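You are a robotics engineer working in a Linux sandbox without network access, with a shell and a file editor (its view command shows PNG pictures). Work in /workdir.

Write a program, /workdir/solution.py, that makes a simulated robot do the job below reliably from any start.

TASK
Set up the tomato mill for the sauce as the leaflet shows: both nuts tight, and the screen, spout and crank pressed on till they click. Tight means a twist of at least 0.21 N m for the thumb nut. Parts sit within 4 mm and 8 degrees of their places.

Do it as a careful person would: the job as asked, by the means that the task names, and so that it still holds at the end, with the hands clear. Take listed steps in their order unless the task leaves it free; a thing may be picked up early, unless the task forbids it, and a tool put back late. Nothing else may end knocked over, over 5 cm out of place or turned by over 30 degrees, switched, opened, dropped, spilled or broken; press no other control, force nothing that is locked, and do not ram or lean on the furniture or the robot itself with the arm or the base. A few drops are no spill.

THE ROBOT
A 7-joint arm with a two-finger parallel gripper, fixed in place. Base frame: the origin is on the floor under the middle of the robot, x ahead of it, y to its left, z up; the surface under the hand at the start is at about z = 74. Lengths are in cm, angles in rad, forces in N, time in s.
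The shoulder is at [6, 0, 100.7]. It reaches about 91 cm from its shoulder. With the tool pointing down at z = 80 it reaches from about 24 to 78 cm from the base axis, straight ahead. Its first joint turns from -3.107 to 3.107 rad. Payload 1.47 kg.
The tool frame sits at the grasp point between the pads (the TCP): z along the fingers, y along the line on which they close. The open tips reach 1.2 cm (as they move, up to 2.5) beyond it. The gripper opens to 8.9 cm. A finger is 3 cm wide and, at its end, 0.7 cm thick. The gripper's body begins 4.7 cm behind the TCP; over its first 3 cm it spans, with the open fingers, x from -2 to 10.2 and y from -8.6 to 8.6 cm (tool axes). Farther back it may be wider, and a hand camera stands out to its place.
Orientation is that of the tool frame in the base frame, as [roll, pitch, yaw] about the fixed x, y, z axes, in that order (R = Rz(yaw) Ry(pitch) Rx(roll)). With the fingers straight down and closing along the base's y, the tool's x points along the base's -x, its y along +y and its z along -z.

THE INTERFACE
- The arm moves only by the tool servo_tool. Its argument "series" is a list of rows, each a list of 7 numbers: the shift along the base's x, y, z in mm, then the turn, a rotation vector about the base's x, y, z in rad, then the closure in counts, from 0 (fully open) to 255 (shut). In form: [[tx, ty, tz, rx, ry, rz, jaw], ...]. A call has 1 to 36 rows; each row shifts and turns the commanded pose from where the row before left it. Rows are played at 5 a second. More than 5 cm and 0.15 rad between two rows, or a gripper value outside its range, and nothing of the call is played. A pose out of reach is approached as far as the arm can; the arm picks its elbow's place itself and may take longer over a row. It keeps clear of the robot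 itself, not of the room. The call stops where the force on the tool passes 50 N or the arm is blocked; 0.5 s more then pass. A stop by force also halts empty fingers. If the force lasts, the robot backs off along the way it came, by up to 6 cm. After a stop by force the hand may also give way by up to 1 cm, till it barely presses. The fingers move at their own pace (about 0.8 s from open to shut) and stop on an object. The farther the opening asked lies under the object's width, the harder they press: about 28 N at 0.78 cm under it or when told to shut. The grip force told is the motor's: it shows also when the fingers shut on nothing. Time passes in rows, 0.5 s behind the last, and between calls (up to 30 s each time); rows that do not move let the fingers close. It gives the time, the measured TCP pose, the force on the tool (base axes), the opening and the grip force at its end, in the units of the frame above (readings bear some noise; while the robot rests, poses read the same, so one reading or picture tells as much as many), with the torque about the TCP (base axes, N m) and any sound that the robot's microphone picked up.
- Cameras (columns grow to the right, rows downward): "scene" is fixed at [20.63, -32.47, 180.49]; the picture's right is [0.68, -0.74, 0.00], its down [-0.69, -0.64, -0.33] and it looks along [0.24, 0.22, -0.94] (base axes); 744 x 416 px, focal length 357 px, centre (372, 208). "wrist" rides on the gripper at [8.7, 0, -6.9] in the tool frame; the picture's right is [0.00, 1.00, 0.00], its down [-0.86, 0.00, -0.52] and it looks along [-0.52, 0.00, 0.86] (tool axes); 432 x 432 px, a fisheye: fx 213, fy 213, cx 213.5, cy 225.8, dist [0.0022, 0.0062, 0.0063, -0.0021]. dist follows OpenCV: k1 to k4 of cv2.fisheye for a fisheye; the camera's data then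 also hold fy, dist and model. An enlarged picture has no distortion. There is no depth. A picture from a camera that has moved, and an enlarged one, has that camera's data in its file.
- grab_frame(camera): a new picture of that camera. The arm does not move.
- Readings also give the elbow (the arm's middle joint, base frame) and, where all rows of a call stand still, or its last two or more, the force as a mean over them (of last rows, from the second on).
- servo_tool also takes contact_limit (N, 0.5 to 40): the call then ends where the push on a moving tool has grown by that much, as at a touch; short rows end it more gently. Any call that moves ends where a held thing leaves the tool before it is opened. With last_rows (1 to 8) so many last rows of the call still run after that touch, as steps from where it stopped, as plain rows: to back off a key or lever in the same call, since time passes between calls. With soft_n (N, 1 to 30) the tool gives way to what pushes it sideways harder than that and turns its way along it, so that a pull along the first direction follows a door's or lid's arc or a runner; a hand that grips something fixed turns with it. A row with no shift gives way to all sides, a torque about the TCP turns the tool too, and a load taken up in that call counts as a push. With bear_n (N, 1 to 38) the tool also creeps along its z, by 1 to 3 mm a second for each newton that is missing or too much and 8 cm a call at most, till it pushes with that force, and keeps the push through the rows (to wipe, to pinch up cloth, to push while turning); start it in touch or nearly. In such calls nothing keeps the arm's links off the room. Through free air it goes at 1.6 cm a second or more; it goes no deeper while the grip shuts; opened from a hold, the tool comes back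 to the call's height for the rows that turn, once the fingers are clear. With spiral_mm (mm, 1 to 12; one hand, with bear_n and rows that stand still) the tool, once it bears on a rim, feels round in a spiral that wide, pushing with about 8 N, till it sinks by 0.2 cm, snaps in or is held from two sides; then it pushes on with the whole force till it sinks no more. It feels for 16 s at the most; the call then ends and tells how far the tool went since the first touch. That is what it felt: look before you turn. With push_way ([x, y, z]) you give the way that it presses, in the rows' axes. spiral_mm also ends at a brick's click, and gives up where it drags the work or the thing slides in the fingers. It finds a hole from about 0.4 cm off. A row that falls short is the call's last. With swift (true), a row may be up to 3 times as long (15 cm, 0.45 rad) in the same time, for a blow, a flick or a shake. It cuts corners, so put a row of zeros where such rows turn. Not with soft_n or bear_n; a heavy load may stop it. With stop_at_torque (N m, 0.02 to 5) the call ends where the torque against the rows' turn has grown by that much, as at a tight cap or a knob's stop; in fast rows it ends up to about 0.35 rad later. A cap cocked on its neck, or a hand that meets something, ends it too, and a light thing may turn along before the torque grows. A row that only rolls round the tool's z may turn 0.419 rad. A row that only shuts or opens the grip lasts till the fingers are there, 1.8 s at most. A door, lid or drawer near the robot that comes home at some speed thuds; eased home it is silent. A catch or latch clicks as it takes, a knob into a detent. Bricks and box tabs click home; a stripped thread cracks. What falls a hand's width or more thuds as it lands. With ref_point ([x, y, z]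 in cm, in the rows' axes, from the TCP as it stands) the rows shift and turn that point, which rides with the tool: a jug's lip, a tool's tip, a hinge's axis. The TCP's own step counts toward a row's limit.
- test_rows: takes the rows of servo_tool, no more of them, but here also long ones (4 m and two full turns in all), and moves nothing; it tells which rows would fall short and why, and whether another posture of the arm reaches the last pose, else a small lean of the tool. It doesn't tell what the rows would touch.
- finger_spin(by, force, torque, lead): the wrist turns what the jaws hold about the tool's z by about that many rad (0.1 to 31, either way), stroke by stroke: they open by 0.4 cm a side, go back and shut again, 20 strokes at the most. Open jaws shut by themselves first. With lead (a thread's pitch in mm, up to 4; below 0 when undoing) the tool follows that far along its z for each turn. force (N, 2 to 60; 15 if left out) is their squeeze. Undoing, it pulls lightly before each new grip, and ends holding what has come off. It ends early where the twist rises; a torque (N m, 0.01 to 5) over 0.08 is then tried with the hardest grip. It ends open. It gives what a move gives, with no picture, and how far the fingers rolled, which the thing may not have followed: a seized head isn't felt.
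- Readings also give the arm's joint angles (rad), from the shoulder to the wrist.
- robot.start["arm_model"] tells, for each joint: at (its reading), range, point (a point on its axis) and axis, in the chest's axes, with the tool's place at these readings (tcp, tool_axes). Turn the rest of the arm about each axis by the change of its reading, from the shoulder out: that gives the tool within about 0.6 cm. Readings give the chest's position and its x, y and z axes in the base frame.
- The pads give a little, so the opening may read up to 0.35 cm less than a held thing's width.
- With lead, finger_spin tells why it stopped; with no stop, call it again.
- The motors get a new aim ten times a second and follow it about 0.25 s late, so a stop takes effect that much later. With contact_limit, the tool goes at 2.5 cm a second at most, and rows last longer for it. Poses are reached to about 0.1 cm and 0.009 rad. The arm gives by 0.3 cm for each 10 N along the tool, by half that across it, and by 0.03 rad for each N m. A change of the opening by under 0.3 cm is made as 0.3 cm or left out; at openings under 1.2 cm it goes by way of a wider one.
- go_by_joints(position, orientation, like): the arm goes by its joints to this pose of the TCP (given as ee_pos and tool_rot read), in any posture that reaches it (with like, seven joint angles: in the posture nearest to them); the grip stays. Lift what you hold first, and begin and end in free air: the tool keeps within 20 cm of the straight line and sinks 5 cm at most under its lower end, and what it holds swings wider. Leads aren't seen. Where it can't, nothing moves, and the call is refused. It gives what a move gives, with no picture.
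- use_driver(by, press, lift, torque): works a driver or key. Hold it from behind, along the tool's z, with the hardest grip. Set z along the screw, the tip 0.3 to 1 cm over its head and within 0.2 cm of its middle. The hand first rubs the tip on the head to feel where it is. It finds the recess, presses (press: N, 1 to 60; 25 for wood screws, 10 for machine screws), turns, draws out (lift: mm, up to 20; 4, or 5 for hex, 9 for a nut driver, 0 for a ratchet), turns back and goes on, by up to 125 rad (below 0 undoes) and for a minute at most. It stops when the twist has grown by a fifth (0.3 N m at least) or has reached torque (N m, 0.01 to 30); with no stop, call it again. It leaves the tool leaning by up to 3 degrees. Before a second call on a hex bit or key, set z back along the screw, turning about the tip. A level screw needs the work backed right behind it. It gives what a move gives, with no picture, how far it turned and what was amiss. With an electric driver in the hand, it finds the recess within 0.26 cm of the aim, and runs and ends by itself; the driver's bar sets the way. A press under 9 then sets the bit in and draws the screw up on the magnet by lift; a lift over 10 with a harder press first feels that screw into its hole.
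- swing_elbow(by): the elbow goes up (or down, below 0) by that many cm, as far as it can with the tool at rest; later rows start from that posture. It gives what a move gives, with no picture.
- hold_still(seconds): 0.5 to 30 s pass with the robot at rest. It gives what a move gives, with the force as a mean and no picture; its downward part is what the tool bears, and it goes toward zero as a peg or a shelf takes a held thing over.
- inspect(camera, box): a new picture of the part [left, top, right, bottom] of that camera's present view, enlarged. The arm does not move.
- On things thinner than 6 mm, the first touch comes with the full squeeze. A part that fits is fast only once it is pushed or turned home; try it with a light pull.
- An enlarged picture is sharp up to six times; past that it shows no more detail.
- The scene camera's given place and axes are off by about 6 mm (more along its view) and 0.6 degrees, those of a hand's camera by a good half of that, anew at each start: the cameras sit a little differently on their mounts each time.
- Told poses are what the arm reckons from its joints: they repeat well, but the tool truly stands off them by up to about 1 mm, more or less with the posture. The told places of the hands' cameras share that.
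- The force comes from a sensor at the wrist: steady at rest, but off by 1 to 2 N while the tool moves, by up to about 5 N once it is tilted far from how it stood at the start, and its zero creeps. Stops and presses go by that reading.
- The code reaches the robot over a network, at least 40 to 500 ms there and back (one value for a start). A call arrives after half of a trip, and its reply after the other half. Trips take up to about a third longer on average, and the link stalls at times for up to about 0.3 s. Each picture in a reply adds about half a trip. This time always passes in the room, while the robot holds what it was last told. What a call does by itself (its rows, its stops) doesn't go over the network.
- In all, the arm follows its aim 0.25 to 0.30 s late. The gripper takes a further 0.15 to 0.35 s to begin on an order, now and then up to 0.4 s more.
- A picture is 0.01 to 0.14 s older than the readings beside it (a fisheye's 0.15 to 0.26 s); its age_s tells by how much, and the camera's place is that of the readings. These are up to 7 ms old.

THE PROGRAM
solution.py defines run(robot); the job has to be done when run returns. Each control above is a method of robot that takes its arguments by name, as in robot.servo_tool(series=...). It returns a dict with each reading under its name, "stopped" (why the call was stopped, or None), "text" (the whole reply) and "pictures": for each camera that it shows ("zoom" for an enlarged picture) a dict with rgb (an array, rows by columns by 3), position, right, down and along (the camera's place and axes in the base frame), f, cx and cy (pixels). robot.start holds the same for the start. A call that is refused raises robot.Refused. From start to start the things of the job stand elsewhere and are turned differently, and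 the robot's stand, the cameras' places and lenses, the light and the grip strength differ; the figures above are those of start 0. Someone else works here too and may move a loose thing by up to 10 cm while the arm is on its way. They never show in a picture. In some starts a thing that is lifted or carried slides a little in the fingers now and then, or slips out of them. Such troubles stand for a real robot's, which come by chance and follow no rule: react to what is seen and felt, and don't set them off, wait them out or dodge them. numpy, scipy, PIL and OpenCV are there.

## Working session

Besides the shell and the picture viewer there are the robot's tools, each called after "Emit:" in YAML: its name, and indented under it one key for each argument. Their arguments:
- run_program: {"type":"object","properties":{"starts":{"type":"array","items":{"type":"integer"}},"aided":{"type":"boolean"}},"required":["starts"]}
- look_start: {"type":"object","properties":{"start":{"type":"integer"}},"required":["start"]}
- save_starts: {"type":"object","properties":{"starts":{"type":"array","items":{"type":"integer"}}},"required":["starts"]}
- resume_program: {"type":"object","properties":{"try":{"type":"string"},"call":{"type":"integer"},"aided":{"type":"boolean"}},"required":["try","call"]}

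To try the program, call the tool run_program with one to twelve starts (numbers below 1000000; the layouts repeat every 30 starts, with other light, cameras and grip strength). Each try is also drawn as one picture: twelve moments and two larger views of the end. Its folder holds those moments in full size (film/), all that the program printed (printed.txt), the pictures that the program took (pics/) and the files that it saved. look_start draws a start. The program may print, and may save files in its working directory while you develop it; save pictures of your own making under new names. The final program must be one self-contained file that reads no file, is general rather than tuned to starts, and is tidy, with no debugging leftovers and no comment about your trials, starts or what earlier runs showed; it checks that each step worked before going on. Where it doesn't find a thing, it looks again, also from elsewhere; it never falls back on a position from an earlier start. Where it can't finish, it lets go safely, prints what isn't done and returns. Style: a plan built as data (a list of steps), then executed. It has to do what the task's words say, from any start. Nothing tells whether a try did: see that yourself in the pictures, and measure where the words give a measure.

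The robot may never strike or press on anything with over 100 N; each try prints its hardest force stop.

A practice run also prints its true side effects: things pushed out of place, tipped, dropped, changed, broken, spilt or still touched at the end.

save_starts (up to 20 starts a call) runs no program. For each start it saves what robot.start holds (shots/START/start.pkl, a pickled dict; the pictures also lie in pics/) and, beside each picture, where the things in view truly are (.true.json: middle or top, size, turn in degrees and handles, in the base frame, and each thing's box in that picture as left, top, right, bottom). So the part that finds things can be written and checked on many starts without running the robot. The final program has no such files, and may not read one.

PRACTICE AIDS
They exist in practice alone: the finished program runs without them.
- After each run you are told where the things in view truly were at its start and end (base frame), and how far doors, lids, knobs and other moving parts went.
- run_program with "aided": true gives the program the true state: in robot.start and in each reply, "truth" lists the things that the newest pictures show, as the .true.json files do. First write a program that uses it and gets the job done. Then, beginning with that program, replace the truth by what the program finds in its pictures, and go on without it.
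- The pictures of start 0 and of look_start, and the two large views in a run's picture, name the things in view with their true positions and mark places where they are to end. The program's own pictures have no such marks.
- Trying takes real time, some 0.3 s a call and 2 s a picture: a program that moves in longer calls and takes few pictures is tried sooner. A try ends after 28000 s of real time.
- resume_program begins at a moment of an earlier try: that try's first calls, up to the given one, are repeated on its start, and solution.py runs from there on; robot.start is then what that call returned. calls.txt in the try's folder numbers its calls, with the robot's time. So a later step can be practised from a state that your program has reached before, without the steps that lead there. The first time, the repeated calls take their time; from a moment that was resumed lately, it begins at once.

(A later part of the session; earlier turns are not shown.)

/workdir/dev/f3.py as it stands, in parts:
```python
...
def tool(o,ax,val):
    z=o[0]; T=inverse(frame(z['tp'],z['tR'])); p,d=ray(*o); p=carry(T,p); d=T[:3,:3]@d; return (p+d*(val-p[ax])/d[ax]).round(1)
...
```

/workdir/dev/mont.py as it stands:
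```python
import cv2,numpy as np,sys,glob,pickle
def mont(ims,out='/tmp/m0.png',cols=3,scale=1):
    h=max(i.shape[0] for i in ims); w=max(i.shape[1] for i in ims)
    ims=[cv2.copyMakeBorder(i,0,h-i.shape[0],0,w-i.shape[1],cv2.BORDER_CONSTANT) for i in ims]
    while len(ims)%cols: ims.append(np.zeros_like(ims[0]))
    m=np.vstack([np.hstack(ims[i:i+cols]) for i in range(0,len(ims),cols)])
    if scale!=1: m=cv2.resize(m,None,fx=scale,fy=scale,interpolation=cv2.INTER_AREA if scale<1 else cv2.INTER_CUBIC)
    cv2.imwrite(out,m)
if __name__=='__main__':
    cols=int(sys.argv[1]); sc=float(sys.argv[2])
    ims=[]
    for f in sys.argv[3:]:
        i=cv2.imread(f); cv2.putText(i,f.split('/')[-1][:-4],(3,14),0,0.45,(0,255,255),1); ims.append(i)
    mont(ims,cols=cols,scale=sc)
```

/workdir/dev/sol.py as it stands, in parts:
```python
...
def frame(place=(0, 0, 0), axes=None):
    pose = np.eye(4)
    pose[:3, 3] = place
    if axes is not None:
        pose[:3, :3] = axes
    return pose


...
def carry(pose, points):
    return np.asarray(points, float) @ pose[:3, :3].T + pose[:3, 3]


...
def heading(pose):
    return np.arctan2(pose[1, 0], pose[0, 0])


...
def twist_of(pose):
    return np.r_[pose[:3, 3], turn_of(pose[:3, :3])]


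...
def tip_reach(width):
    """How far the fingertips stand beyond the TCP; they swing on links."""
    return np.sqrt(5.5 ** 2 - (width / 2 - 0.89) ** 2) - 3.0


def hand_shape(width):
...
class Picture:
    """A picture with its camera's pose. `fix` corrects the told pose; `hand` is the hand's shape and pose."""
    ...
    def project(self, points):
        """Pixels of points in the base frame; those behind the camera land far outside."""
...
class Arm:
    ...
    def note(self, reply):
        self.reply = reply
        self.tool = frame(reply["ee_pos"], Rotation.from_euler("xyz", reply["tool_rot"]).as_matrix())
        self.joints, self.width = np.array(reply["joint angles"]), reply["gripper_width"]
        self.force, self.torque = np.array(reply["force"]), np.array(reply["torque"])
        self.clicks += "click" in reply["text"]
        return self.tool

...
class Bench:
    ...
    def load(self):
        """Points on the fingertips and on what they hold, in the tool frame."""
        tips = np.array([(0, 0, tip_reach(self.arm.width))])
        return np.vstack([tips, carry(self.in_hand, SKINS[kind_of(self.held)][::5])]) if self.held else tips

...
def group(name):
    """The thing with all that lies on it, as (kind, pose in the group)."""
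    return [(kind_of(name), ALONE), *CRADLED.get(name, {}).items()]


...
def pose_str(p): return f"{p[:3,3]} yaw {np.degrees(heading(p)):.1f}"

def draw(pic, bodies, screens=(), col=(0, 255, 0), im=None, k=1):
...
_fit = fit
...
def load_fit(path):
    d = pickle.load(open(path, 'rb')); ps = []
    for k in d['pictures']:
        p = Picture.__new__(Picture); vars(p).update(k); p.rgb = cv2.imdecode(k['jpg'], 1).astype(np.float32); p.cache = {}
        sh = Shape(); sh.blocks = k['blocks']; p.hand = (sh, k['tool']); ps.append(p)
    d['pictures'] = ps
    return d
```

```bash
cd /workdir/runs; grep -h ' fit' 010_start0/log.txt 010_start13/log.txt | cut -c1-200; grep -v hold_ 010_start6/log.txt | cut -c1-190; cd ../dev; cat > t5.py <<'EOF'
exec(open('resid.py').read())
from mont import mont
ims=[]
for r in ('010_start0','010_start13'):
    d=load_fit(sorted(glob.glob(f'../runs/{r}/fits/*.pkl'))[-1]); p=d['pictures'][-1]; tool=p.tool
    im=cv2.resize(np.clip(p.rgb[:,:,::-1]*2.5,0,255).astype(np.uint8),None,fx=1.6,fy=1.6,interpolation=cv2.INTER_CUBIC)
    for pose,col in ((p.pose@d['fix'],(0,255,0)),(p.pose,(255,255,0)),(p.told,(0,0,255))):
        p.pose=pose
        pts=[(1.5,0,z) for z in np.arange(tip_reach(0),-2,-.15)]
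        for u,v in p.project(carry(tool,pts)): cv2.circle(im,(int((u+.5)*1.6),int((v+.5)*1.6)),1,col,-1)
    ims.append(im)
mont(ims,cols=2)
EOF
python3 t5.py
```

```text
 fit1 base share 0.77 [52.92  5.24 73.72] yaw -74.8 moved [-0.19  0.35 -0.28] [0.12 0.08 1.23]  0.1s
 fit2 base share 0.81 [52.86  4.96 73.99] yaw -74.6 moved [-0.06 -0.28 -0.01] [0.03 0.03 0.14] fix [0.188, 0.1058, -0.2945, 0.0069, -0.0031, -0.0024] 0.3s
 fit3 base share 0.53 [52.86  4.91 73.82] yaw -74.8 moved [ 0.01  0.   -0.16] [-0.21  0.11 -0.13] fix [-0.0351, -0.1372, 0.1734, -0.0001, -0.0003, 0.0004] 0.3s
 fit1 base share 0.79 [59.83 12.97 74.5 ] yaw -75.0 moved [-0.96  1.17  0.5 ] [ 0.07 -0.05  0.97]  0.1s
 fit2 base share 0.72 [59.97 12.11 74.  ] yaw -74.9 moved [ 0.13 -0.86 -0.  ] [ 0.12 -0.02  0.13] fix [0.0151, -0.4112, 0.3934, 0.013, -0.0039, -0.0046] 0.3s
 fit3 base share 0.48 [59.95 12.02 73.65] yaw -75.1 moved [ 0.   -0.05 -0.33] [-0.07  0.13 -0.23] fix [-0.0726, -0.2538, 0.3266, -0.0003, -0.0002, 0.0009] 0.2s
  #3 go_by t9 r14   [ 35.14 -54.05 108.63] F [ 0.1  0.3 -0.2] T [-0.05  0.03  0.01] w 8.890 0.100 [-0.92  0.53 -0.07  1.01 -0.27  1.59  1.53] 
 fit1 base share 0.32 [ 33.99 -59.79  73.92] yaw 60.1 moved [ 0.15 -0.4  -0.08] [-0.05 -0.03  0.14]  0.1s
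  #6 go_by t13 r17   [ 34.4  -56.18 108.6 ] F [ 0.   0.1 -0.1] T [-0.02  0.    0.  ] w 8.890 0.000 [-0.94  0.62 -0.08  0.87 -0.25  1.64  1.51] 
 fit2 base share 0.30 [ 33.33 -60.97  74.  ] yaw 60.3 moved [-0.29  1.02  0.  ] [ 0.11 -0.05 -3.74]  0.1s
  #9 go_by t16 r20   [ 53.81 -20.71 115.63] F [0.3 0.9 0.3] T [-0.11  0.05 -0.05] w 8.890 0.200 [-0.38 -0.05  0.02  1.65 -0.13  1.27  0.75] 
  #10 go_by t18 r21   [ 42.57  11.48 111.68] F [ 0.6 -0.2  0. ] T [0.03 0.09 0.02] w 8.890 0.000 [ 0.3  -0.74  0.    2.44  0.    0.9  -0.  ] 
  #13 go_by t28 r33   [ 52.09 -16.31 113.59] F [0.6 0.2 0. ] T [-0.03  0.09 -0.03] w 8.890 0.100 [-0.21 -0.18 -0.07  1.84 -0.16  1.21  0.79] 
  #14 go_by t30 r35   [ 38.52 -48.85 108.59] F [0.2 0.6 0.6] T [-0.08  0.01  0.02] w 8.890 0.100 [-0.81  0.39 -0.07  1.23 -0.27  1.52  1.56] 
 fit3 base share 0.28 [ 36.87 -54.26  75.35] yaw 60.7 moved [-0.05 -0.27  1.35] [ 0.2  -0.06  0.67]  0.1s
  #17 go_by t35 r38   [ 42.   -33.32 113.54] F [ 0.5  0.5 -0.2] T [-0.08  0.07 -0.03] w 8.890 0.100 [-0.74 -0.17  0.04  1.83 -0.12  1.2   0.77] 
  #18 go_by t36 r39   [ 39.68 -18.33 111.64] F [ 0.9  0.1 -0.4] T [-0.05  0.08 -0.04] w 8.890 0.100 [-0.49 -0.74 -0.01  2.45 -0.01  0.89  0.  ] 
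  #21 go_by t46 r50   [ 42.55 -33.12 113.9 ] F [0.6 0.4 0. ] T [-0.06  0.09 -0.04] w 8.890 0.100 [-0.66 -0.16 -0.02  1.82 -0.15  1.22  0.79] 
  #22 go_by t47 r51   [ 39.28 -48.89 108.64] F [0.1 0.3 0.4] T [-0.03 -0.01  0.01] w 8.890 0.100 [-0.8   0.41 -0.07  1.19 -0.27  1.54  1.55] 
 fit4 base share 0.24 [ 37.09 -54.29  75.68] yaw 61.5 moved [-0.6  -0.29  1.68] [ 0.54 -0.3   1.45]  0.1s
  #25 go_by t51 r54   [ 34.35 -57.72 108.59] F [-0.3 -0.1  0.1] T [ 0.02 -0.03  0.  ] w 8.890 0.100 [-0.94  0.75 -0.14  0.66 -0.21  1.72  1.48] 
 fit5 base share 0.17 [ 34.03 -64.23  73.8 ] yaw 69.6 moved [-0.16 -0.45 -0.2 ] [-0.01  0.07  1.64]  0.1s
  #28 go_by t55 r58   [ 59.6   -1.62 116.59] F [0.7 0.3 0. ] T [-0.04  0.1  -0.03] w 8.890 0.000 [ 0.04  0.01 -0.02  1.55 -0.11  1.31  0.74] 
  #29 go_by t58 r60   [ 23.37  34.19 111.64] F [ 0.  -0.3  0.1] T [0.04 0.   0.01] w 8.890 0.000 [ 1.07 -0.74  0.02  2.44  0.02  0.9  -0.01] 
  #32 go_by t62 r63   [ 44.17  -3.74 111.67] F [0.6 0.3 0.3] T [-0.04  0.09 -0.03] w 8.890 0.000 [-0.11 -0.74  0.01  2.45  0.01  0.89 -0.  ] 
  REFUSED go_by_joints it found no way there; nothing moved
```

View /tmp/m0.png

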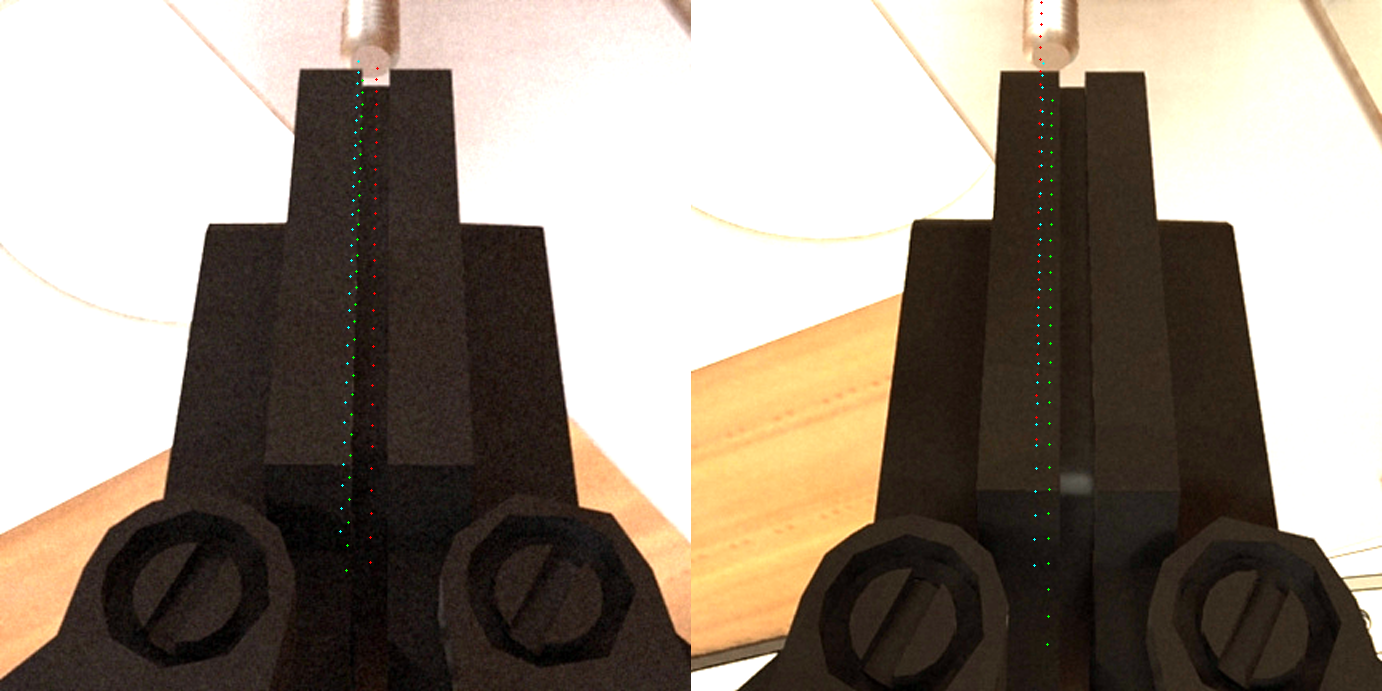

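```bash
cd /workdir/dev; cat > t6.py <<'EOF'
exec(open('resid.py').read())
from mont import mont
ims=[]
for r in ('010_start0','010_start13'):
    d=load_fit(sorted(glob.glob(f'../runs/{r}/fits/*.pkl'))[-1]); base=d['pose']
    for p in d['pictures'][:6]:
        im=draw(p,[('base',base)]); ims.append(im)
        m=_fit(group('base'),base,[p],(.3,.3,.01,0,0,.01),frame(carry(base,(0,-5.8,11)),p.tool[:3,:3]),(.4,.25,.15,.08,.06))
        P=carry(base,(0,-5.8,11)); print(r,'tool-frame offset',p.tool[:3,:3].T@(carry(m.pose,(0,-5.8,11))-P),'base-frame',carry(m.pose,(0,-5.8,11))-P,np.degrees(heading(m.pose)-heading(base)).round(2),round(m.share,2))
mont(ims,cols=6,scale=.7)
EOF
python3 t6.py
```

```text
010_start0 tool-frame offset [-0.04  0.03  0.  ] base-frame [ 0.02  0.04 -0.  ] -0.14 0.54
010_start0 tool-frame offset [-0.08  0.01  0.  ] base-frame [-0.01  0.08 -0.  ] -0.04 0.61
010_start0 tool-frame offset [-0.    0.02  0.  ] base-frame [-0.01 -0.01 -0.  ] 0.01 0.72
010_start0 tool-frame offset [-0.    0.04  0.01] base-frame [ 0.02 -0.04 -0.01] 0.06 0.55
010_start0 tool-frame offset [-0.08  0.05 -0.  ] base-frame [ 0.06 -0.08  0.  ] -0.08 0.63
010_start0 tool-frame offset [-0.04 -0.   -0.  ] base-frame [ 0.04 -0.02  0.  ] 0.06 0.53
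010_start13 tool-frame offset [-0.05  0.04  0.  ] base-frame [ 0.02  0.07 -0.  ] 0.19 0.49
010_start13 tool-frame offset [-0.07  0.08  0.  ] base-frame [-0.09  0.05 -0.  ] 0.21 0.73
010_start13 tool-frame offset [-0.09  0.14  0.01] base-frame [-0.12 -0.12 -0.01] -0.08 0.65
010_start13 tool-frame offset [-0.17  0.19 -0.01] base-frame [-0.02 -0.25  0.01] -0.04 0.54
010_start13 tool-frame offset [-0.18  0.05 -0.  ] base-frame [ 0.09 -0.17  0.  ] -0.09 0.66
010_start13 tool-frame offset [-0.07  0.04 -0.  ] base-frame [0.08 0.02 0.  ] -0.39 0.48
```

View /tmp/m0.png

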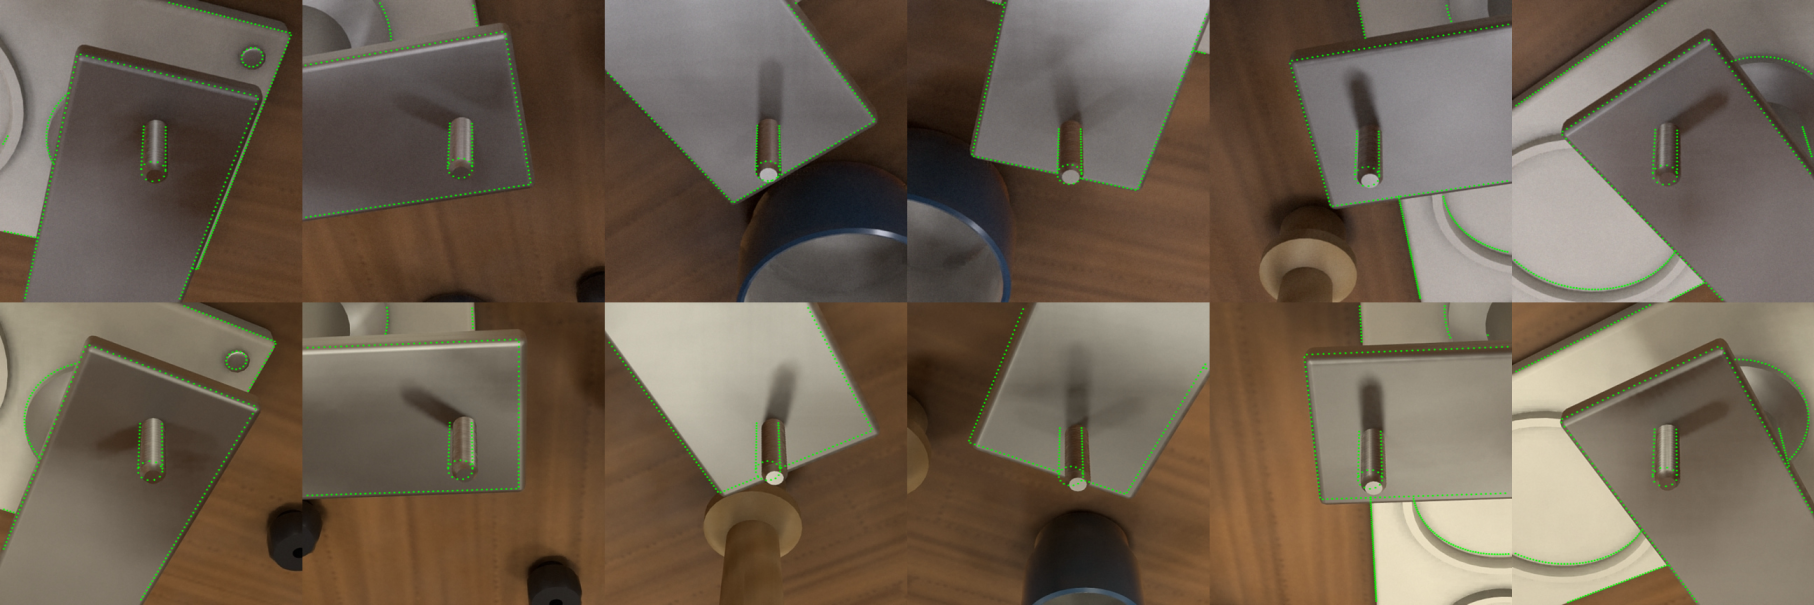

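```bash
cd /workdir/dev; cat > t7.py <<'EOF'
exec(open('resid.py').read())
from mont import mont
ims=[]
for r in ('010_start0','010_start13'):
    d2=load_fit(f'../runs/{r}/fits/002.pkl'); d3=load_fit(f'../runs/{r}/fits/003.pkl')
    for sl,rep in (((.4,.4,.4,.008,.008,.008),1),((.4,.4,.4,.008,.008,.008),3),((1,1,1,.02,.02,.02),3)):
        m=_fit(d2['members'],d2['pose'],d2['pictures'],d2['slack'],None,np.repeat(d2['reaches'],rep),camera_slack=sl)
        print(r,pose_str(m.pose),twist_of(m.fix).round(4).tolist(),round(m.share,3))
    ps=d2['pictures']+d3['pictures'][:6]
    for p in ps: p.pose=p.told@m.fix
    f0=m.fix
    m=_fit(d2['members'],m.pose,ps,d2['slack'],None,np.repeat((.4,.25,.15,.1,.08),2),camera_slack=sl); fix=f0@m.fix
    print(r,'all',pose_str(m.pose),twist_of(fix).round(4).tolist(),round(m.share,3))
    for p in ps:
        p.pose=p.told@fix; P=carry(m.pose,(0,0,9))
        k=_fit(group('base'),m.pose,[p],(.3,.3,.01,0,0,.01),frame(P),(.25,.15,.08,.06))
        print('   ',(carry(k.pose,(0,0,9))-P)[:2],np.degrees(heading(k.pose)-heading(m.pose)).round(2),round(k.share,2),end='')
    print()
    s=pickle.load(open(f'../shots/{r[9:]}/start.pkl','rb')); tool=frame(s['ee_pos'],Rotation.from_euler('xyz',s['tool_rot']).as_matrix())
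    p=Picture(s['pictures']['wrist'],fix,(hand_shape(8.88),tool))
    im=cv2.resize(np.clip(p.rgb[:,:,::-1]*2.5,0,255).astype(np.uint8),None,fx=4,fy=4,interpolation=cv2.INTER_CUBIC)
    pts=[(x,y*sg,z) for z in np.arange(1.2,-2,-.2) for sg in (-1,1) for x,y in ((-1.5,4.44),(1.5,4.44),(1.5,5.14))]
    for u,v in p.project(carry(tool,pts)): cv2.circle(im,(int((u+.5)*4),int((v+.5)*4)),1,(0,255,0),-1)
    ims.append(im[1000:1400,200:1500])
mont(ims,cols=1)
EOF
python3 t7.py
```

```text
010_start0 [52.86  4.96 73.99] yaw -74.6 [0.1885, 0.1063, -0.2956, 0.0069, -0.0032, -0.0025] 0.805
010_start0 [52.86  4.96 74.  ] yaw -74.6 [0.1896, 0.1065, -0.2956, 0.0069, -0.0032, -0.0025] 0.805
010_start0 [52.86  4.96 74.  ] yaw -74.6 [0.1884, 0.1088, -0.2968, 0.007, -0.0032, -0.0025] 0.805
010_start0 all [52.87  4.96 73.99] yaw -74.6 [0.1636, 0.0897, -0.2535, 0.0072, -0.0026, -0.0019] 0.662
    [-0.03 -0.  ] 0.07 0.81    [ 0.01 -0.05] 0.03 0.72    [-0.01  0.01] -0.03 0.82    [0.03 0.03] -0.04 0.8    [-0.    0.02] 0.03 0.84    [-0.02 -0.02] -0.04 0.84    [-0.  0.] -0.19 0.52    [-0.01  0.05] -0.07 0.53    [ 0.   -0.01] -0.05 0.63    [ 0.03 -0.06] -0.39 0.51    [ 0.03 -0.07] -0.04 0.65    [-0.01 -0.01] 0.14 0.56
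010_start13 [59.97 12.11 74.  ] yaw -74.9 [0.0156, -0.4113, 0.3929, 0.013, -0.0039, -0.0046] 0.725
010_start13 [59.97 12.11 74.  ] yaw -74.9 [0.0183, -0.4113, 0.3929, 0.013, -0.004, -0.0046] 0.724
010_start13 [59.97 12.11 74.  ] yaw -74.9 [0.0161, -0.4094, 0.3932, 0.0131, -0.0039, -0.0046] 0.723
010_start13 all [59.95 12.1  73.99] yaw -74.7 [-0.0522, -0.4995, 0.5359, 0.0121, -0.0025, -0.0053] 0.581
    [-0.02  0.01] -0.02 0.81    [ 0.08 -0.12] 0.04 0.7    [-0.01  0.04] -0.08 0.69    [-0.01 -0.04] 0.05 0.77    [-0.01  0.11] -0.02 0.61    [-0.   -0.01] -0.18 0.74    [-0.01 -0.01] -0.1 0.5    [-0.03  0.05] 0.12 0.7    [ 0.02 -0.12] -0.81 0.45    [ 0.05 -0.13] -0.22 0.65    [ 0.05 -0.06] -0.2 0.69    [ 0.01 -0.  ] -0.26 0.52
```

View /tmp/m0.png

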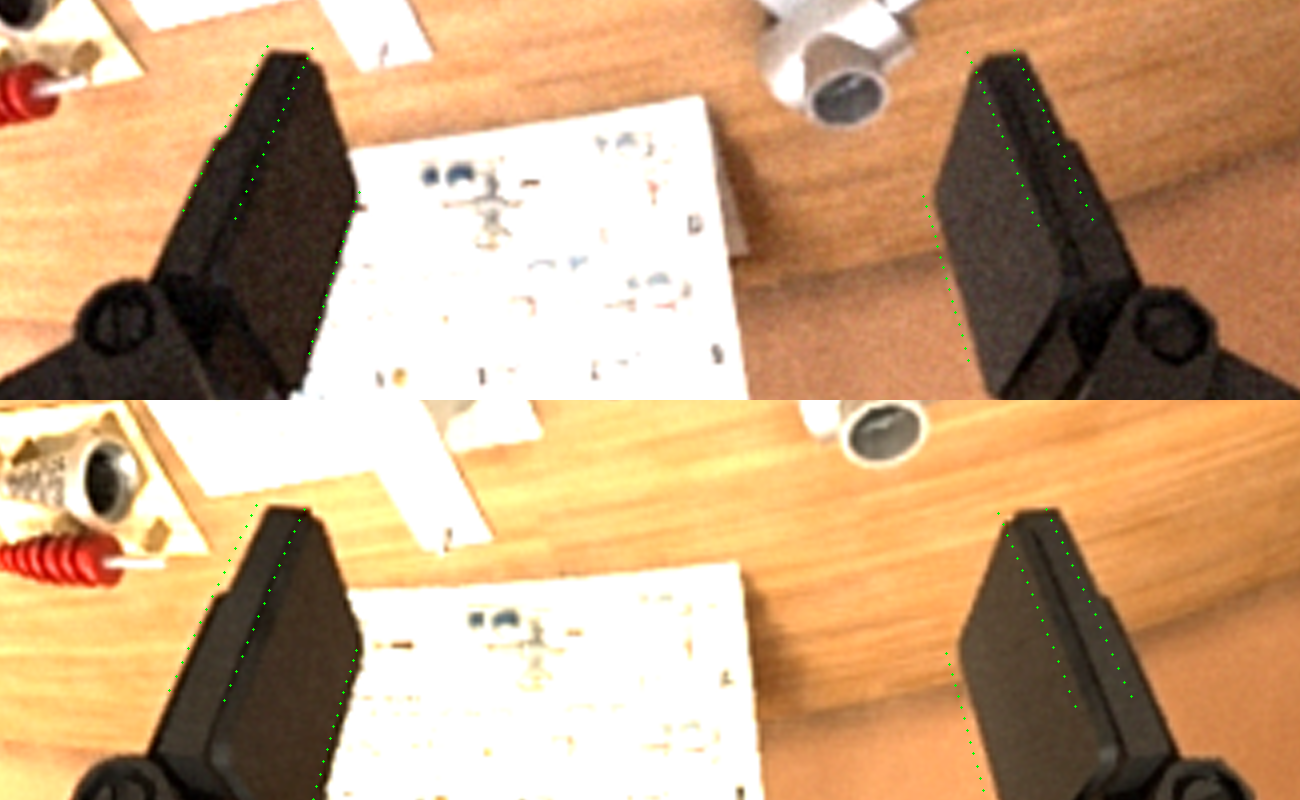

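```bash
cd /workdir/dev; ls; wc -l src/*; cat src/0_head.py src/1_geom.py src/2_models.py
```

```text
F1.pkl
F2.pkl
F3.pkl
build.py
col.py
e1.py
e2.py
e3.py
f1.py
f2.py
f3.py
f4.py
fitd.py
geom.py
lib0.py
models.py
mont.py
resid.py
show.py
sol.py
src
t1.py
t2.py
t3.py
t4.py
t5.py
t6.py
t7.py
tri.py
x1.py
x2.py
x3.py
   17 src/0_head.py
  186 src/1_geom.py
  137 src/2_models.py
  303 src/3_see.py
  143 src/4_arm.py
   96 src/5_bench.py
  115 src/6_survey.py
   88 src/7_grip.py
  183 src/8_work.py
   93 src/9_dbg.py
 1361 total
"""Sets up the tomato mill as its leaflet shows.

Every part is found by matching a model of its edges to pictures from the hand camera, gripped,
measured again in the fingers, brought to its seat under a force limit and checked there.
Lengths are in cm, angles in rad, forces in N. A pose is a 4 x 4 matrix.
"""
from copy import copy
from dataclasses import dataclass, field
from itertools import product

import cv2
import numpy as np
from scipy.spatial import cKDTree
from scipy.spatial.transform import Rotation

EX, EY, EZ = np.eye(3)
TABLE = 74.0
# ---------------------------------------------------------------- geometry

def unit(v):
    v = np.asarray(v, float)
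    return v / np.linalg.norm(v, axis=-1, keepdims=True)


def cross(a, b):
    return np.array([a[1] * b[2] - a[2] * b[1], a[2] * b[0] - a[0] * b[2], a[0] * b[1] - a[1] * b[0]])


def across(axis):
    u = unit(cross(axis, (0.3, 0.5, 0.8)))
    return u, cross(axis, u)


def turn(vector):
    return cv2.Rodrigues(np.array(vector, float))[0]


def turn_of(matrix):
    return Rotation.from_matrix(matrix).as_rotvec()


def wrap(angle):
    return (angle + np.pi) % (2 * np.pi) - np.pi


def frame(place=(0, 0, 0), axes=None):
    pose = np.eye(4)
    pose[:3, 3] = place
    if axes is not None:
        pose[:3, :3] = axes
    return pose


def upright(x, y, z, yaw=0.0):
    return frame((x, y, z), turn(EZ * yaw))


def inverse(pose):
    return frame(-pose[:3, :3].T @ pose[:3, 3], pose[:3, :3].T)


def carry(pose, points):
    return np.asarray(points, float) @ pose[:3, :3].T + pose[:3, 3]


def shifted(pose, shift):
    return frame(pose[:3, 3] + shift, pose[:3, :3])


def heading(pose):
    return np.arctan2(pose[1, 0], pose[0, 0])


def twist(step):
    return frame(step[:3], turn(step[3:]))


def twist_of(pose):
    return np.r_[pose[:3, 3], turn_of(pose[:3, :3])]


class Shape:
    """A body of turned surfaces and blocks, which knows the edges that it shows to an eye."""

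    def __init__(self):
        self.cones, self.blocks, self.rims, self.flanks, self.bars, self.curves = [], [], [], [], [], []

    def lathe(self, origin, axis, profile):
        """Profile rows: (along, radius, marks); 'o' draws the circle, '-' the flank to the next row."""
        origin, axis = np.array(origin, float), np.array(axis, float)
        for i, (t, r, marks) in enumerate(profile):
            if "o" in marks:
                self.rims.append((origin + t * axis, axis, r))
            if i + 1 < len(profile):
                cone = (origin, axis, t, r, *profile[i + 1][:2])
                self.cones.append(cone)
                if "-" in marks:
                    self.flanks.append(cone)
        return self

    def block(self, low, high, faces=""):
        """Faces whose borders are drawn: X, Y, Z for the high side, x, y, z for the low one."""
        ends = np.array([low, high], float)
        self.blocks.append(ends)
        for face in faces:
            k = "xyz".index(face.lower())
            corners = np.empty((4, 3))
            corners[:, k] = ends[int(face.isupper()), k]
            corners[:, (k + 1) % 3] = ends[[0, 1, 1, 0], (k + 1) % 3]
            corners[:, (k + 2) % 3] = ends[[0, 0, 1, 1], (k + 2) % 3]
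            self.bars += [(corners[i], corners[i - 1]) for i in range(4)]
        return self

    @property
    def length(self):
        """Of all its edges together."""
        return (sum(2 * np.pi * r for _, _, r in self.rims) + sum(2 * abs(cone[4] - cone[2]) for cone in self.flanks)
                + sum(np.linalg.norm(b - a) for a, b in self.bars) + sum(length for _, length in self.curves))

    def skin(self, gap=0.4):
        """Points all over the surface."""
        def steps(a, b):
            return np.linspace(a, b, int(abs(b - a) / gap) + 2)

        points = []
        for origin, axis, t0, r0, t1, r1 in self.cones:
            u, v = across(axis)
            for s in np.linspace(0, 1, int(np.hypot(t1 - t0, r1 - r0) / gap) + 2):
                r = r0 + s * (r1 - r0)
                a = np.linspace(0, 2 * np.pi, int(2 * np.pi * r / gap) + 3)[1:, None]
                points.append(origin + (t0 + s * (t1 - t0)) * axis + r * (np.cos(a) * u + np.sin(a) * v))
        for low, high in self.blocks:
            grid = np.stack(np.meshgrid(*map(steps, low, high)), -1).reshape(-1, 3)
            points.append(grid[((grid == low) | (grid == high)).any(1)])
        return np.vstack(points)

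    def edges(self, eye, gap):
        """Points on the edges that the body itself leaves in view, and their tangents."""
        points, tangents, nudges = [], [], []

        def spread(length, least):
            count = max(least, int(length / gap))
            return (np.arange(count)[:, None] + 0.5) / count

        def line(a, b, nudge):
            s = spread(np.linalg.norm(b - a), 2)
            points.append(a + s * (b - a))
            tangents.append(unit(b - a) + 0 * s)
            nudges.append(nudge + 0 * s)

        for centre, axis, r in self.rims:
            u, v = across(axis)
            a = 2 * np.pi * spread(2 * np.pi * r, 10)
            points.append(centre + r * (np.cos(a) * u + np.sin(a) * v))
            tangents.append(np.cos(a) * v - np.sin(a) * u)
            nudges.append(0 * points[-1])
        for origin, axis, t0, r0, t1, r1 in self.flanks:
            height = (eye - origin) @ axis
            out = eye - origin - height * axis
            away = np.linalg.norm(out) + 1e-6
            cos = (r0 + (r1 - r0) / (t1 - t0) * (height - t0)) / away
            for side in (-1, 1):
                c = np.clip(cos, -1, 1)
                radial = (c * out + side * np.sqrt(1 - c * c) * cross(axis, out)) / away
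                nudge = radial * (0.04 if abs(cos) < 1 else -0.3)
                line(origin + t0 * axis + r0 * radial, origin + t1 * axis + r1 * radial, nudge)
        for a, b in self.bars:
            line(a, b, np.zeros(3))
        for curve, length in self.curves:
            s = spread(length, 12)[:, 0]
            points.append(curve(s))
            tangents.append(unit(curve(s + 1e-4) - points[-1]))
            nudges.append(0 * points[-1])
        points, tangents = np.vstack(points), np.vstack(tangents)
        seen = ~self.hides(points + np.vstack(nudges), eye)
        return points[seen], tangents[seen]

    def hides(self, points, eye, margin=0.0):
        """Which of the points this body hides from the eye."""
        far = np.linalg.norm(eye - points, axis=1)
        way = (eye - points) / far[:, None]
        hidden = np.zeros(len(points), bool)
        with np.errstate(divide="ignore", invalid="ignore"):
            for low, high in self.blocks:
                a, b = (low - margin - points) / way, (high + margin - points) / way
                enter, leave = np.minimum(a, b).max(1), np.maximum(a, b).min(1)
                hidden |= (leave - np.maximum(enter, 0) > 0.03) & (enter < far)
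            for origin, axis, t0, r0, t1, r1 in self.cones:
                h, dh = (points - origin) @ axis, way @ axis
                p, d = points - origin - np.outer(h, axis), way - np.outer(dh, axis)
                if abs(t1 - t0) < 1e-6:
                    s = (t0 - h) / dh
                    r = np.linalg.norm(p + s[:, None] * d, axis=1)
                    hidden |= (s > 0.03) & (s < far) & (r > min(r0, r1)) & (r < max(r0, r1) + margin)
                    continue
                slope = (r1 - r0) / (t1 - t0)
                r, dr = r0 + margin + slope * (h - t0), slope * dh
                a, b, c = (d * d).sum(1) - dr * dr, (p * d).sum(1) - r * dr, (p * p).sum(1) - r * r
                root = np.sqrt(b * b - a * c)
                for s in ((-b - root) / a, (root - b) / a):
                    t = h + s * dh
                    hidden |= (s > 0.03) & (s < far) & (t > min(t0, t1)) & (t < max(t0, t1))
        return hidden
# ---------------------------------------------------------------- the things
# Parts that go on the mill's axis have x along it, toward the bowls. The others have z up.

ORIGIN = (0, 0, 0)


def base_shape():
    shape = Shape().block((-4.97, -6.17, 0), (22.76, 6.17, 1.19), "Z").block((-2.29, -7.29, 8.4), (2.29, 7.29, 9.0), "Z")
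    shape.lathe(ORIGIN, EZ, [(1.2, 3.05, ""), (1.45, 3.05, "o"), (2.4, 1.73, "-"), (8.4, 1.73, "")])
    for side in (-1, 1):
        shape.lathe((0, 5.8 * side, 0), EZ, [(9.0, 0.28, "-"), (10.97, 0.28, "o"), (10.97, 0, "")])
        for x in (-3.8, 21.6):
            shape.lathe((x, 5.0 * side, 0), EZ, [(1.2, 0.39, ""), (1.5, 0.39, "o"), (1.5, 0, "")])
    for x, r in ((8.7, 4.28), (18.3, 2.56)):
        shape.lathe((x, 0, 0), EZ, [(1.2, r + 0.42, ""), (1.7, r + 0.42, ""), (1.7, r, ""), (1.21, r, "o")])
    return shape


def housing_shape():
    shape = Shape().block((-2.38, -7.39, -3.5), (2.38, 7.39, -2.92), "Z")
    for side in (-1, 1):
        shape.lathe((0, 5.8 * side, 0), EZ, [(-2.91, 0.38, "o")])
    shape.lathe(ORIGIN, EX, [(-4.4, 0.6, ""), (-6.2, 0.6, ""), (-6.2, 1.29, "o-"), (-4.4, 1.29, ""), (-4.4, 2.9, "o-"),
                             (4.0, 2.9, "o"), (4.0, 2.6, "o"), (3.6, 2.42, ""), (-3.9, 2.42, ""), (-3.9, 0.6, "")])
    return shape.lathe(ORIGIN, EZ, [(1.6, 2.4, "-"), (5.2, 2.4, "o"), (5.2, 2.11, "o"), (2.0, 2.11, "")])


def worm_shape():
    def flight(offset):
        def curve(s):
            t, a = 0.6 + 14.4 * s, 14.4 * np.pi * s
            r = np.interp(t, (7.24, 15.4), (2.33, 1.04))
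            return np.column_stack([t + offset, r * np.cos(a), r * np.sin(a)])
        return curve, 80

    shape = Shape().lathe(ORIGIN, EX, [(-6.6, 0, ""), (-6.6, 0.4, "o"), (-6.45, 0.5, "-"), (0, 0.5, ""), (0, 2.33, "o"),
                                       (0.3, 2.33, "o"), (0.3, 2.2, ""), (7.24, 2.2, ""), (15.4, 0.9, ""),
                                       (15.4, 0.84, "-"), (16.4, 0.61, "o"), (16.4, 0, "")])
    shape.curves += [flight(-0.13), flight(0.13)]
    return shape


def crank_shape():
    shape = Shape().block((-1.8, -0.7, -7.47), (-1.36, 0.7, -1.0), "yY")
    shape.lathe(ORIGIN, EX, [(-1.4, 0, ""), (-1.4, 0.55, ""), (-0.2, 0.55, ""), (0, 0.73, "o"), (0, 1.2, "o-"),
                             (-2.0, 1.2, "o"), (-2.0, 0, "")])
    return shape.lathe((0, 0, -7), EX, [(-1.8, 0.8, ""), (-2.4, 1.1, "-"), (-7.0, 1.1, ""), (-7.6, 0.8, "o"), (-7.6, 0, "")])


def pot_shape(r):
    return Shape().lathe(ORIGIN, EZ, [(0, 0, ""), (0, r - 0.52, "o-"), (1.6, r, "-"), (4.96, r, "o"), (4.96, r - 0.3, "o"),
                                      (1.6, r - 0.3, ""), (0.3, r - 0.8, ""), (0.3, 0, "")])


def holder_shape(length, breadth, cradles):
    shape = Shape().block((-length / 2, -breadth / 2, 0), (length / 2, breadth / 2, 0.65), "Z")
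    for x, y, thick, wide, top in cradles:
        shape.block((x - thick / 2, y - wide / 2, 0.65), (x + thick / 2, y + wide / 2, top))
    return shape


SHAPES = {
    "base": base_shape(),
    "housing": housing_shape(),
    "worm": worm_shape(),
    "crank": crank_shape(),
    "bowl": pot_shape(4.5),
    "cup": pot_shape(2.8),
    "screen": Shape().lathe(ORIGIN, EX, [(10.8, 1.1, ""), (1.5, 2.5, ""), (1.5, 2.95, ""), (0, 3.07, "o"), (0, 3.4, "o-"),
                                         (1.6, 3.4, "o"), (1.6, 2.77, "-"), (10.8, 1.4, "o-"), (12.4, 1.39, "o"),
                                         (12.4, 1.08, "o"), (10.8, 1.08, "")]),
    "spout": Shape().lathe(ORIGIN, EX, [(1.5, 1.0, ""), (1.5, 1.42, ""), (0, 1.53, "o"), (0, 1.8, "o"), (0.3, 1.8, "o-"),
                                        (0.9, 1.8, "o-"), (4.2, 1.8, "o"), (4.2, 1.0, ""), (1.5, 1.0, "")]),
    "bush": Shape().lathe(ORIGIN, EX, [(-0.55, 0.58, ""), (-0.75, 0.74, "o"), (-0.75, 1.1, "o-"), (0.75, 1.1, "o"),
                                       (0.75, 0.74, "o"), (0.55, 0.58, ""), (-0.55, 0.58, "")]),
    "hopper": Shape().lathe(ORIGIN, EZ, [(0, 1.68, "o"), (0, 2.0, ""), (1.6, 2.0, ""), (1.6, 2.6, ""), (5.55, 6.0, "o-"),
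                                         (7.4, 6.0, "o"), (7.4, 5.64, "o"), (5.6, 5.64, ""), (1.8, 2.3, ""),
                                         (1.8, 1.68, "o"), (0, 1.68, "")]),
    "pusher": Shape().lathe(ORIGIN, EZ, [(0, 0, ""), (0, 1.43, "o-"), (2.4, 1.43, ""), (2.4, 2.1, "o"), (3.0, 2.1, "o"),
                                         (3.0, 1.19, "-"), (10.3, 1.19, ""), (10.82, 0.9, "o"), (10.82, 0, "")]),
    "nut": Shape().lathe(ORIGIN, EZ, [(0, 0.33, ""), (0, 1.0, ""), (0.5, 1.0, ""), (0.5, 1.35, "o-"), (1.8, 1.35, ""),
                                      (2.0, 1.22, "o"), (2.0, 0.33, "o"), (0, 0.33, "")]),
    "rack": holder_shape(25, 15.9, [(-9.4, 4.55, 0.8, 1.8, 4.72), (0.6, 4.55, 0.8, 5.1, 3.75), (-10.7, -3.95, 0.8, 6.6, 3.2),
                                    (0.1, -3.95, 0.8, 3.3, 4.25), (5.2, -3.95, 0.8, 4.1, 4.03), (8.2, -3.95, 0.8, 4.1, 4.03)]),
    "rest": holder_shape(17, 10, [(6.2, 0, 1.2, 2.8, 2.4), (0.6, 3.5, 1.2, 3.0, 2.4), (-1.6, -3.5, 0.9, 2.8, 2.4),
                                  (-5.2, -3.5, 0.9, 2.8, 2.4)]),
    "leaflet": Shape().block((-21, 0, -0.2), (21, 30.5, 0), "Z"),
}
SKINS = {kind: shape.skin(1.0 if kind == "leaflet" else 0.4) for kind, shape in SHAPES.items()}
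LEAFLET = frame((7, 21, 0), turn(EX * 1.055))

# Where parts lie on their holders.
CRADLED = {
    "rack": {"worm": frame((-5.4, 4.55, 4.98)), "screen": frame((-11.5, -3.95, 5.1), turn(EY * 0.012)),
             "spout": frame((4.6, -3.95, 5.0))},
    "rest": {"crank": frame((1.4, 3.5, 3.05), turn(EX * -1.56)), "bush": frame((6.2, 0, 2.98))},
}


# ---------------------------------------------------------------- the hand

WIDEST = 8.88


def tip_reach(width):
    """How far the fingertips stand beyond the TCP; they swing on links."""
    return np.sqrt(5.5 ** 2 - (width / 2 - 0.89) ** 2) - 3.0


def hand_shape(width):
    tip, half = tip_reach(width), width / 2
    shape = Shape().block((-2, -5.3, -10), (2, 5.3, -4.7)).block((-4.5, -5.3, -24), (4.5, 5.3, -10))
    shape.block((-5.2, -1.7, -10.8), (-2, 1.7, -6.8))
    for side in (-1, 1):
        for x, inner, outer, back, front in ((1.5, 0, 0.75, 4.0, 0), (0.9, 0.3, 1.4, 4.0, 1.2), (0.9, 0.3, 2.3, 5.5, 2.8),
                                             (1.1, 0.3, 3.5, 7.5, 4.5), (1.1, 0, 4.6, 11, 6.5)):
            ys = sorted((side * (half + inner), side * (half + outer)))
            shape.block((-x, ys[0], tip - back), (x, ys[1], tip - front))
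    return shape


CAMERA_BLOCKS = [np.array([(7.3, -1.8, -10.5), (12, 1.8, -5.0)]), np.array([(2, -1, -14), (9, 1, -8)])]


def hand_room(tool, width, cloud, most=3.0):
    """The least distance from the hand and its camera to the points or the table."""
    blocks = np.array(hand_shape(width).blocks + CAMERA_BLOCKS)
    middle, half = blocks.mean(1), (blocks[:, 1] - blocks[:, 0]) / 2
    room = (carry(tool, middle)[:, 2] - half @ abs(tool[2, :3])).min() - TABLE
    points = carry(inverse(tool), cloud)
    points = points[((points > blocks[:, 0].min(0) - most) & (points < blocks[:, 1].max(0) + most)).all(1)]
    for m, h in zip(middle, half):
        out = abs(points - m) - h
        out = out[out.max(1) < most]
        if len(out):
            room = min(room, (np.linalg.norm(np.maximum(out, 0), axis=1) + np.minimum(out.max(1), 0)).min())
    return min(room, most)
```

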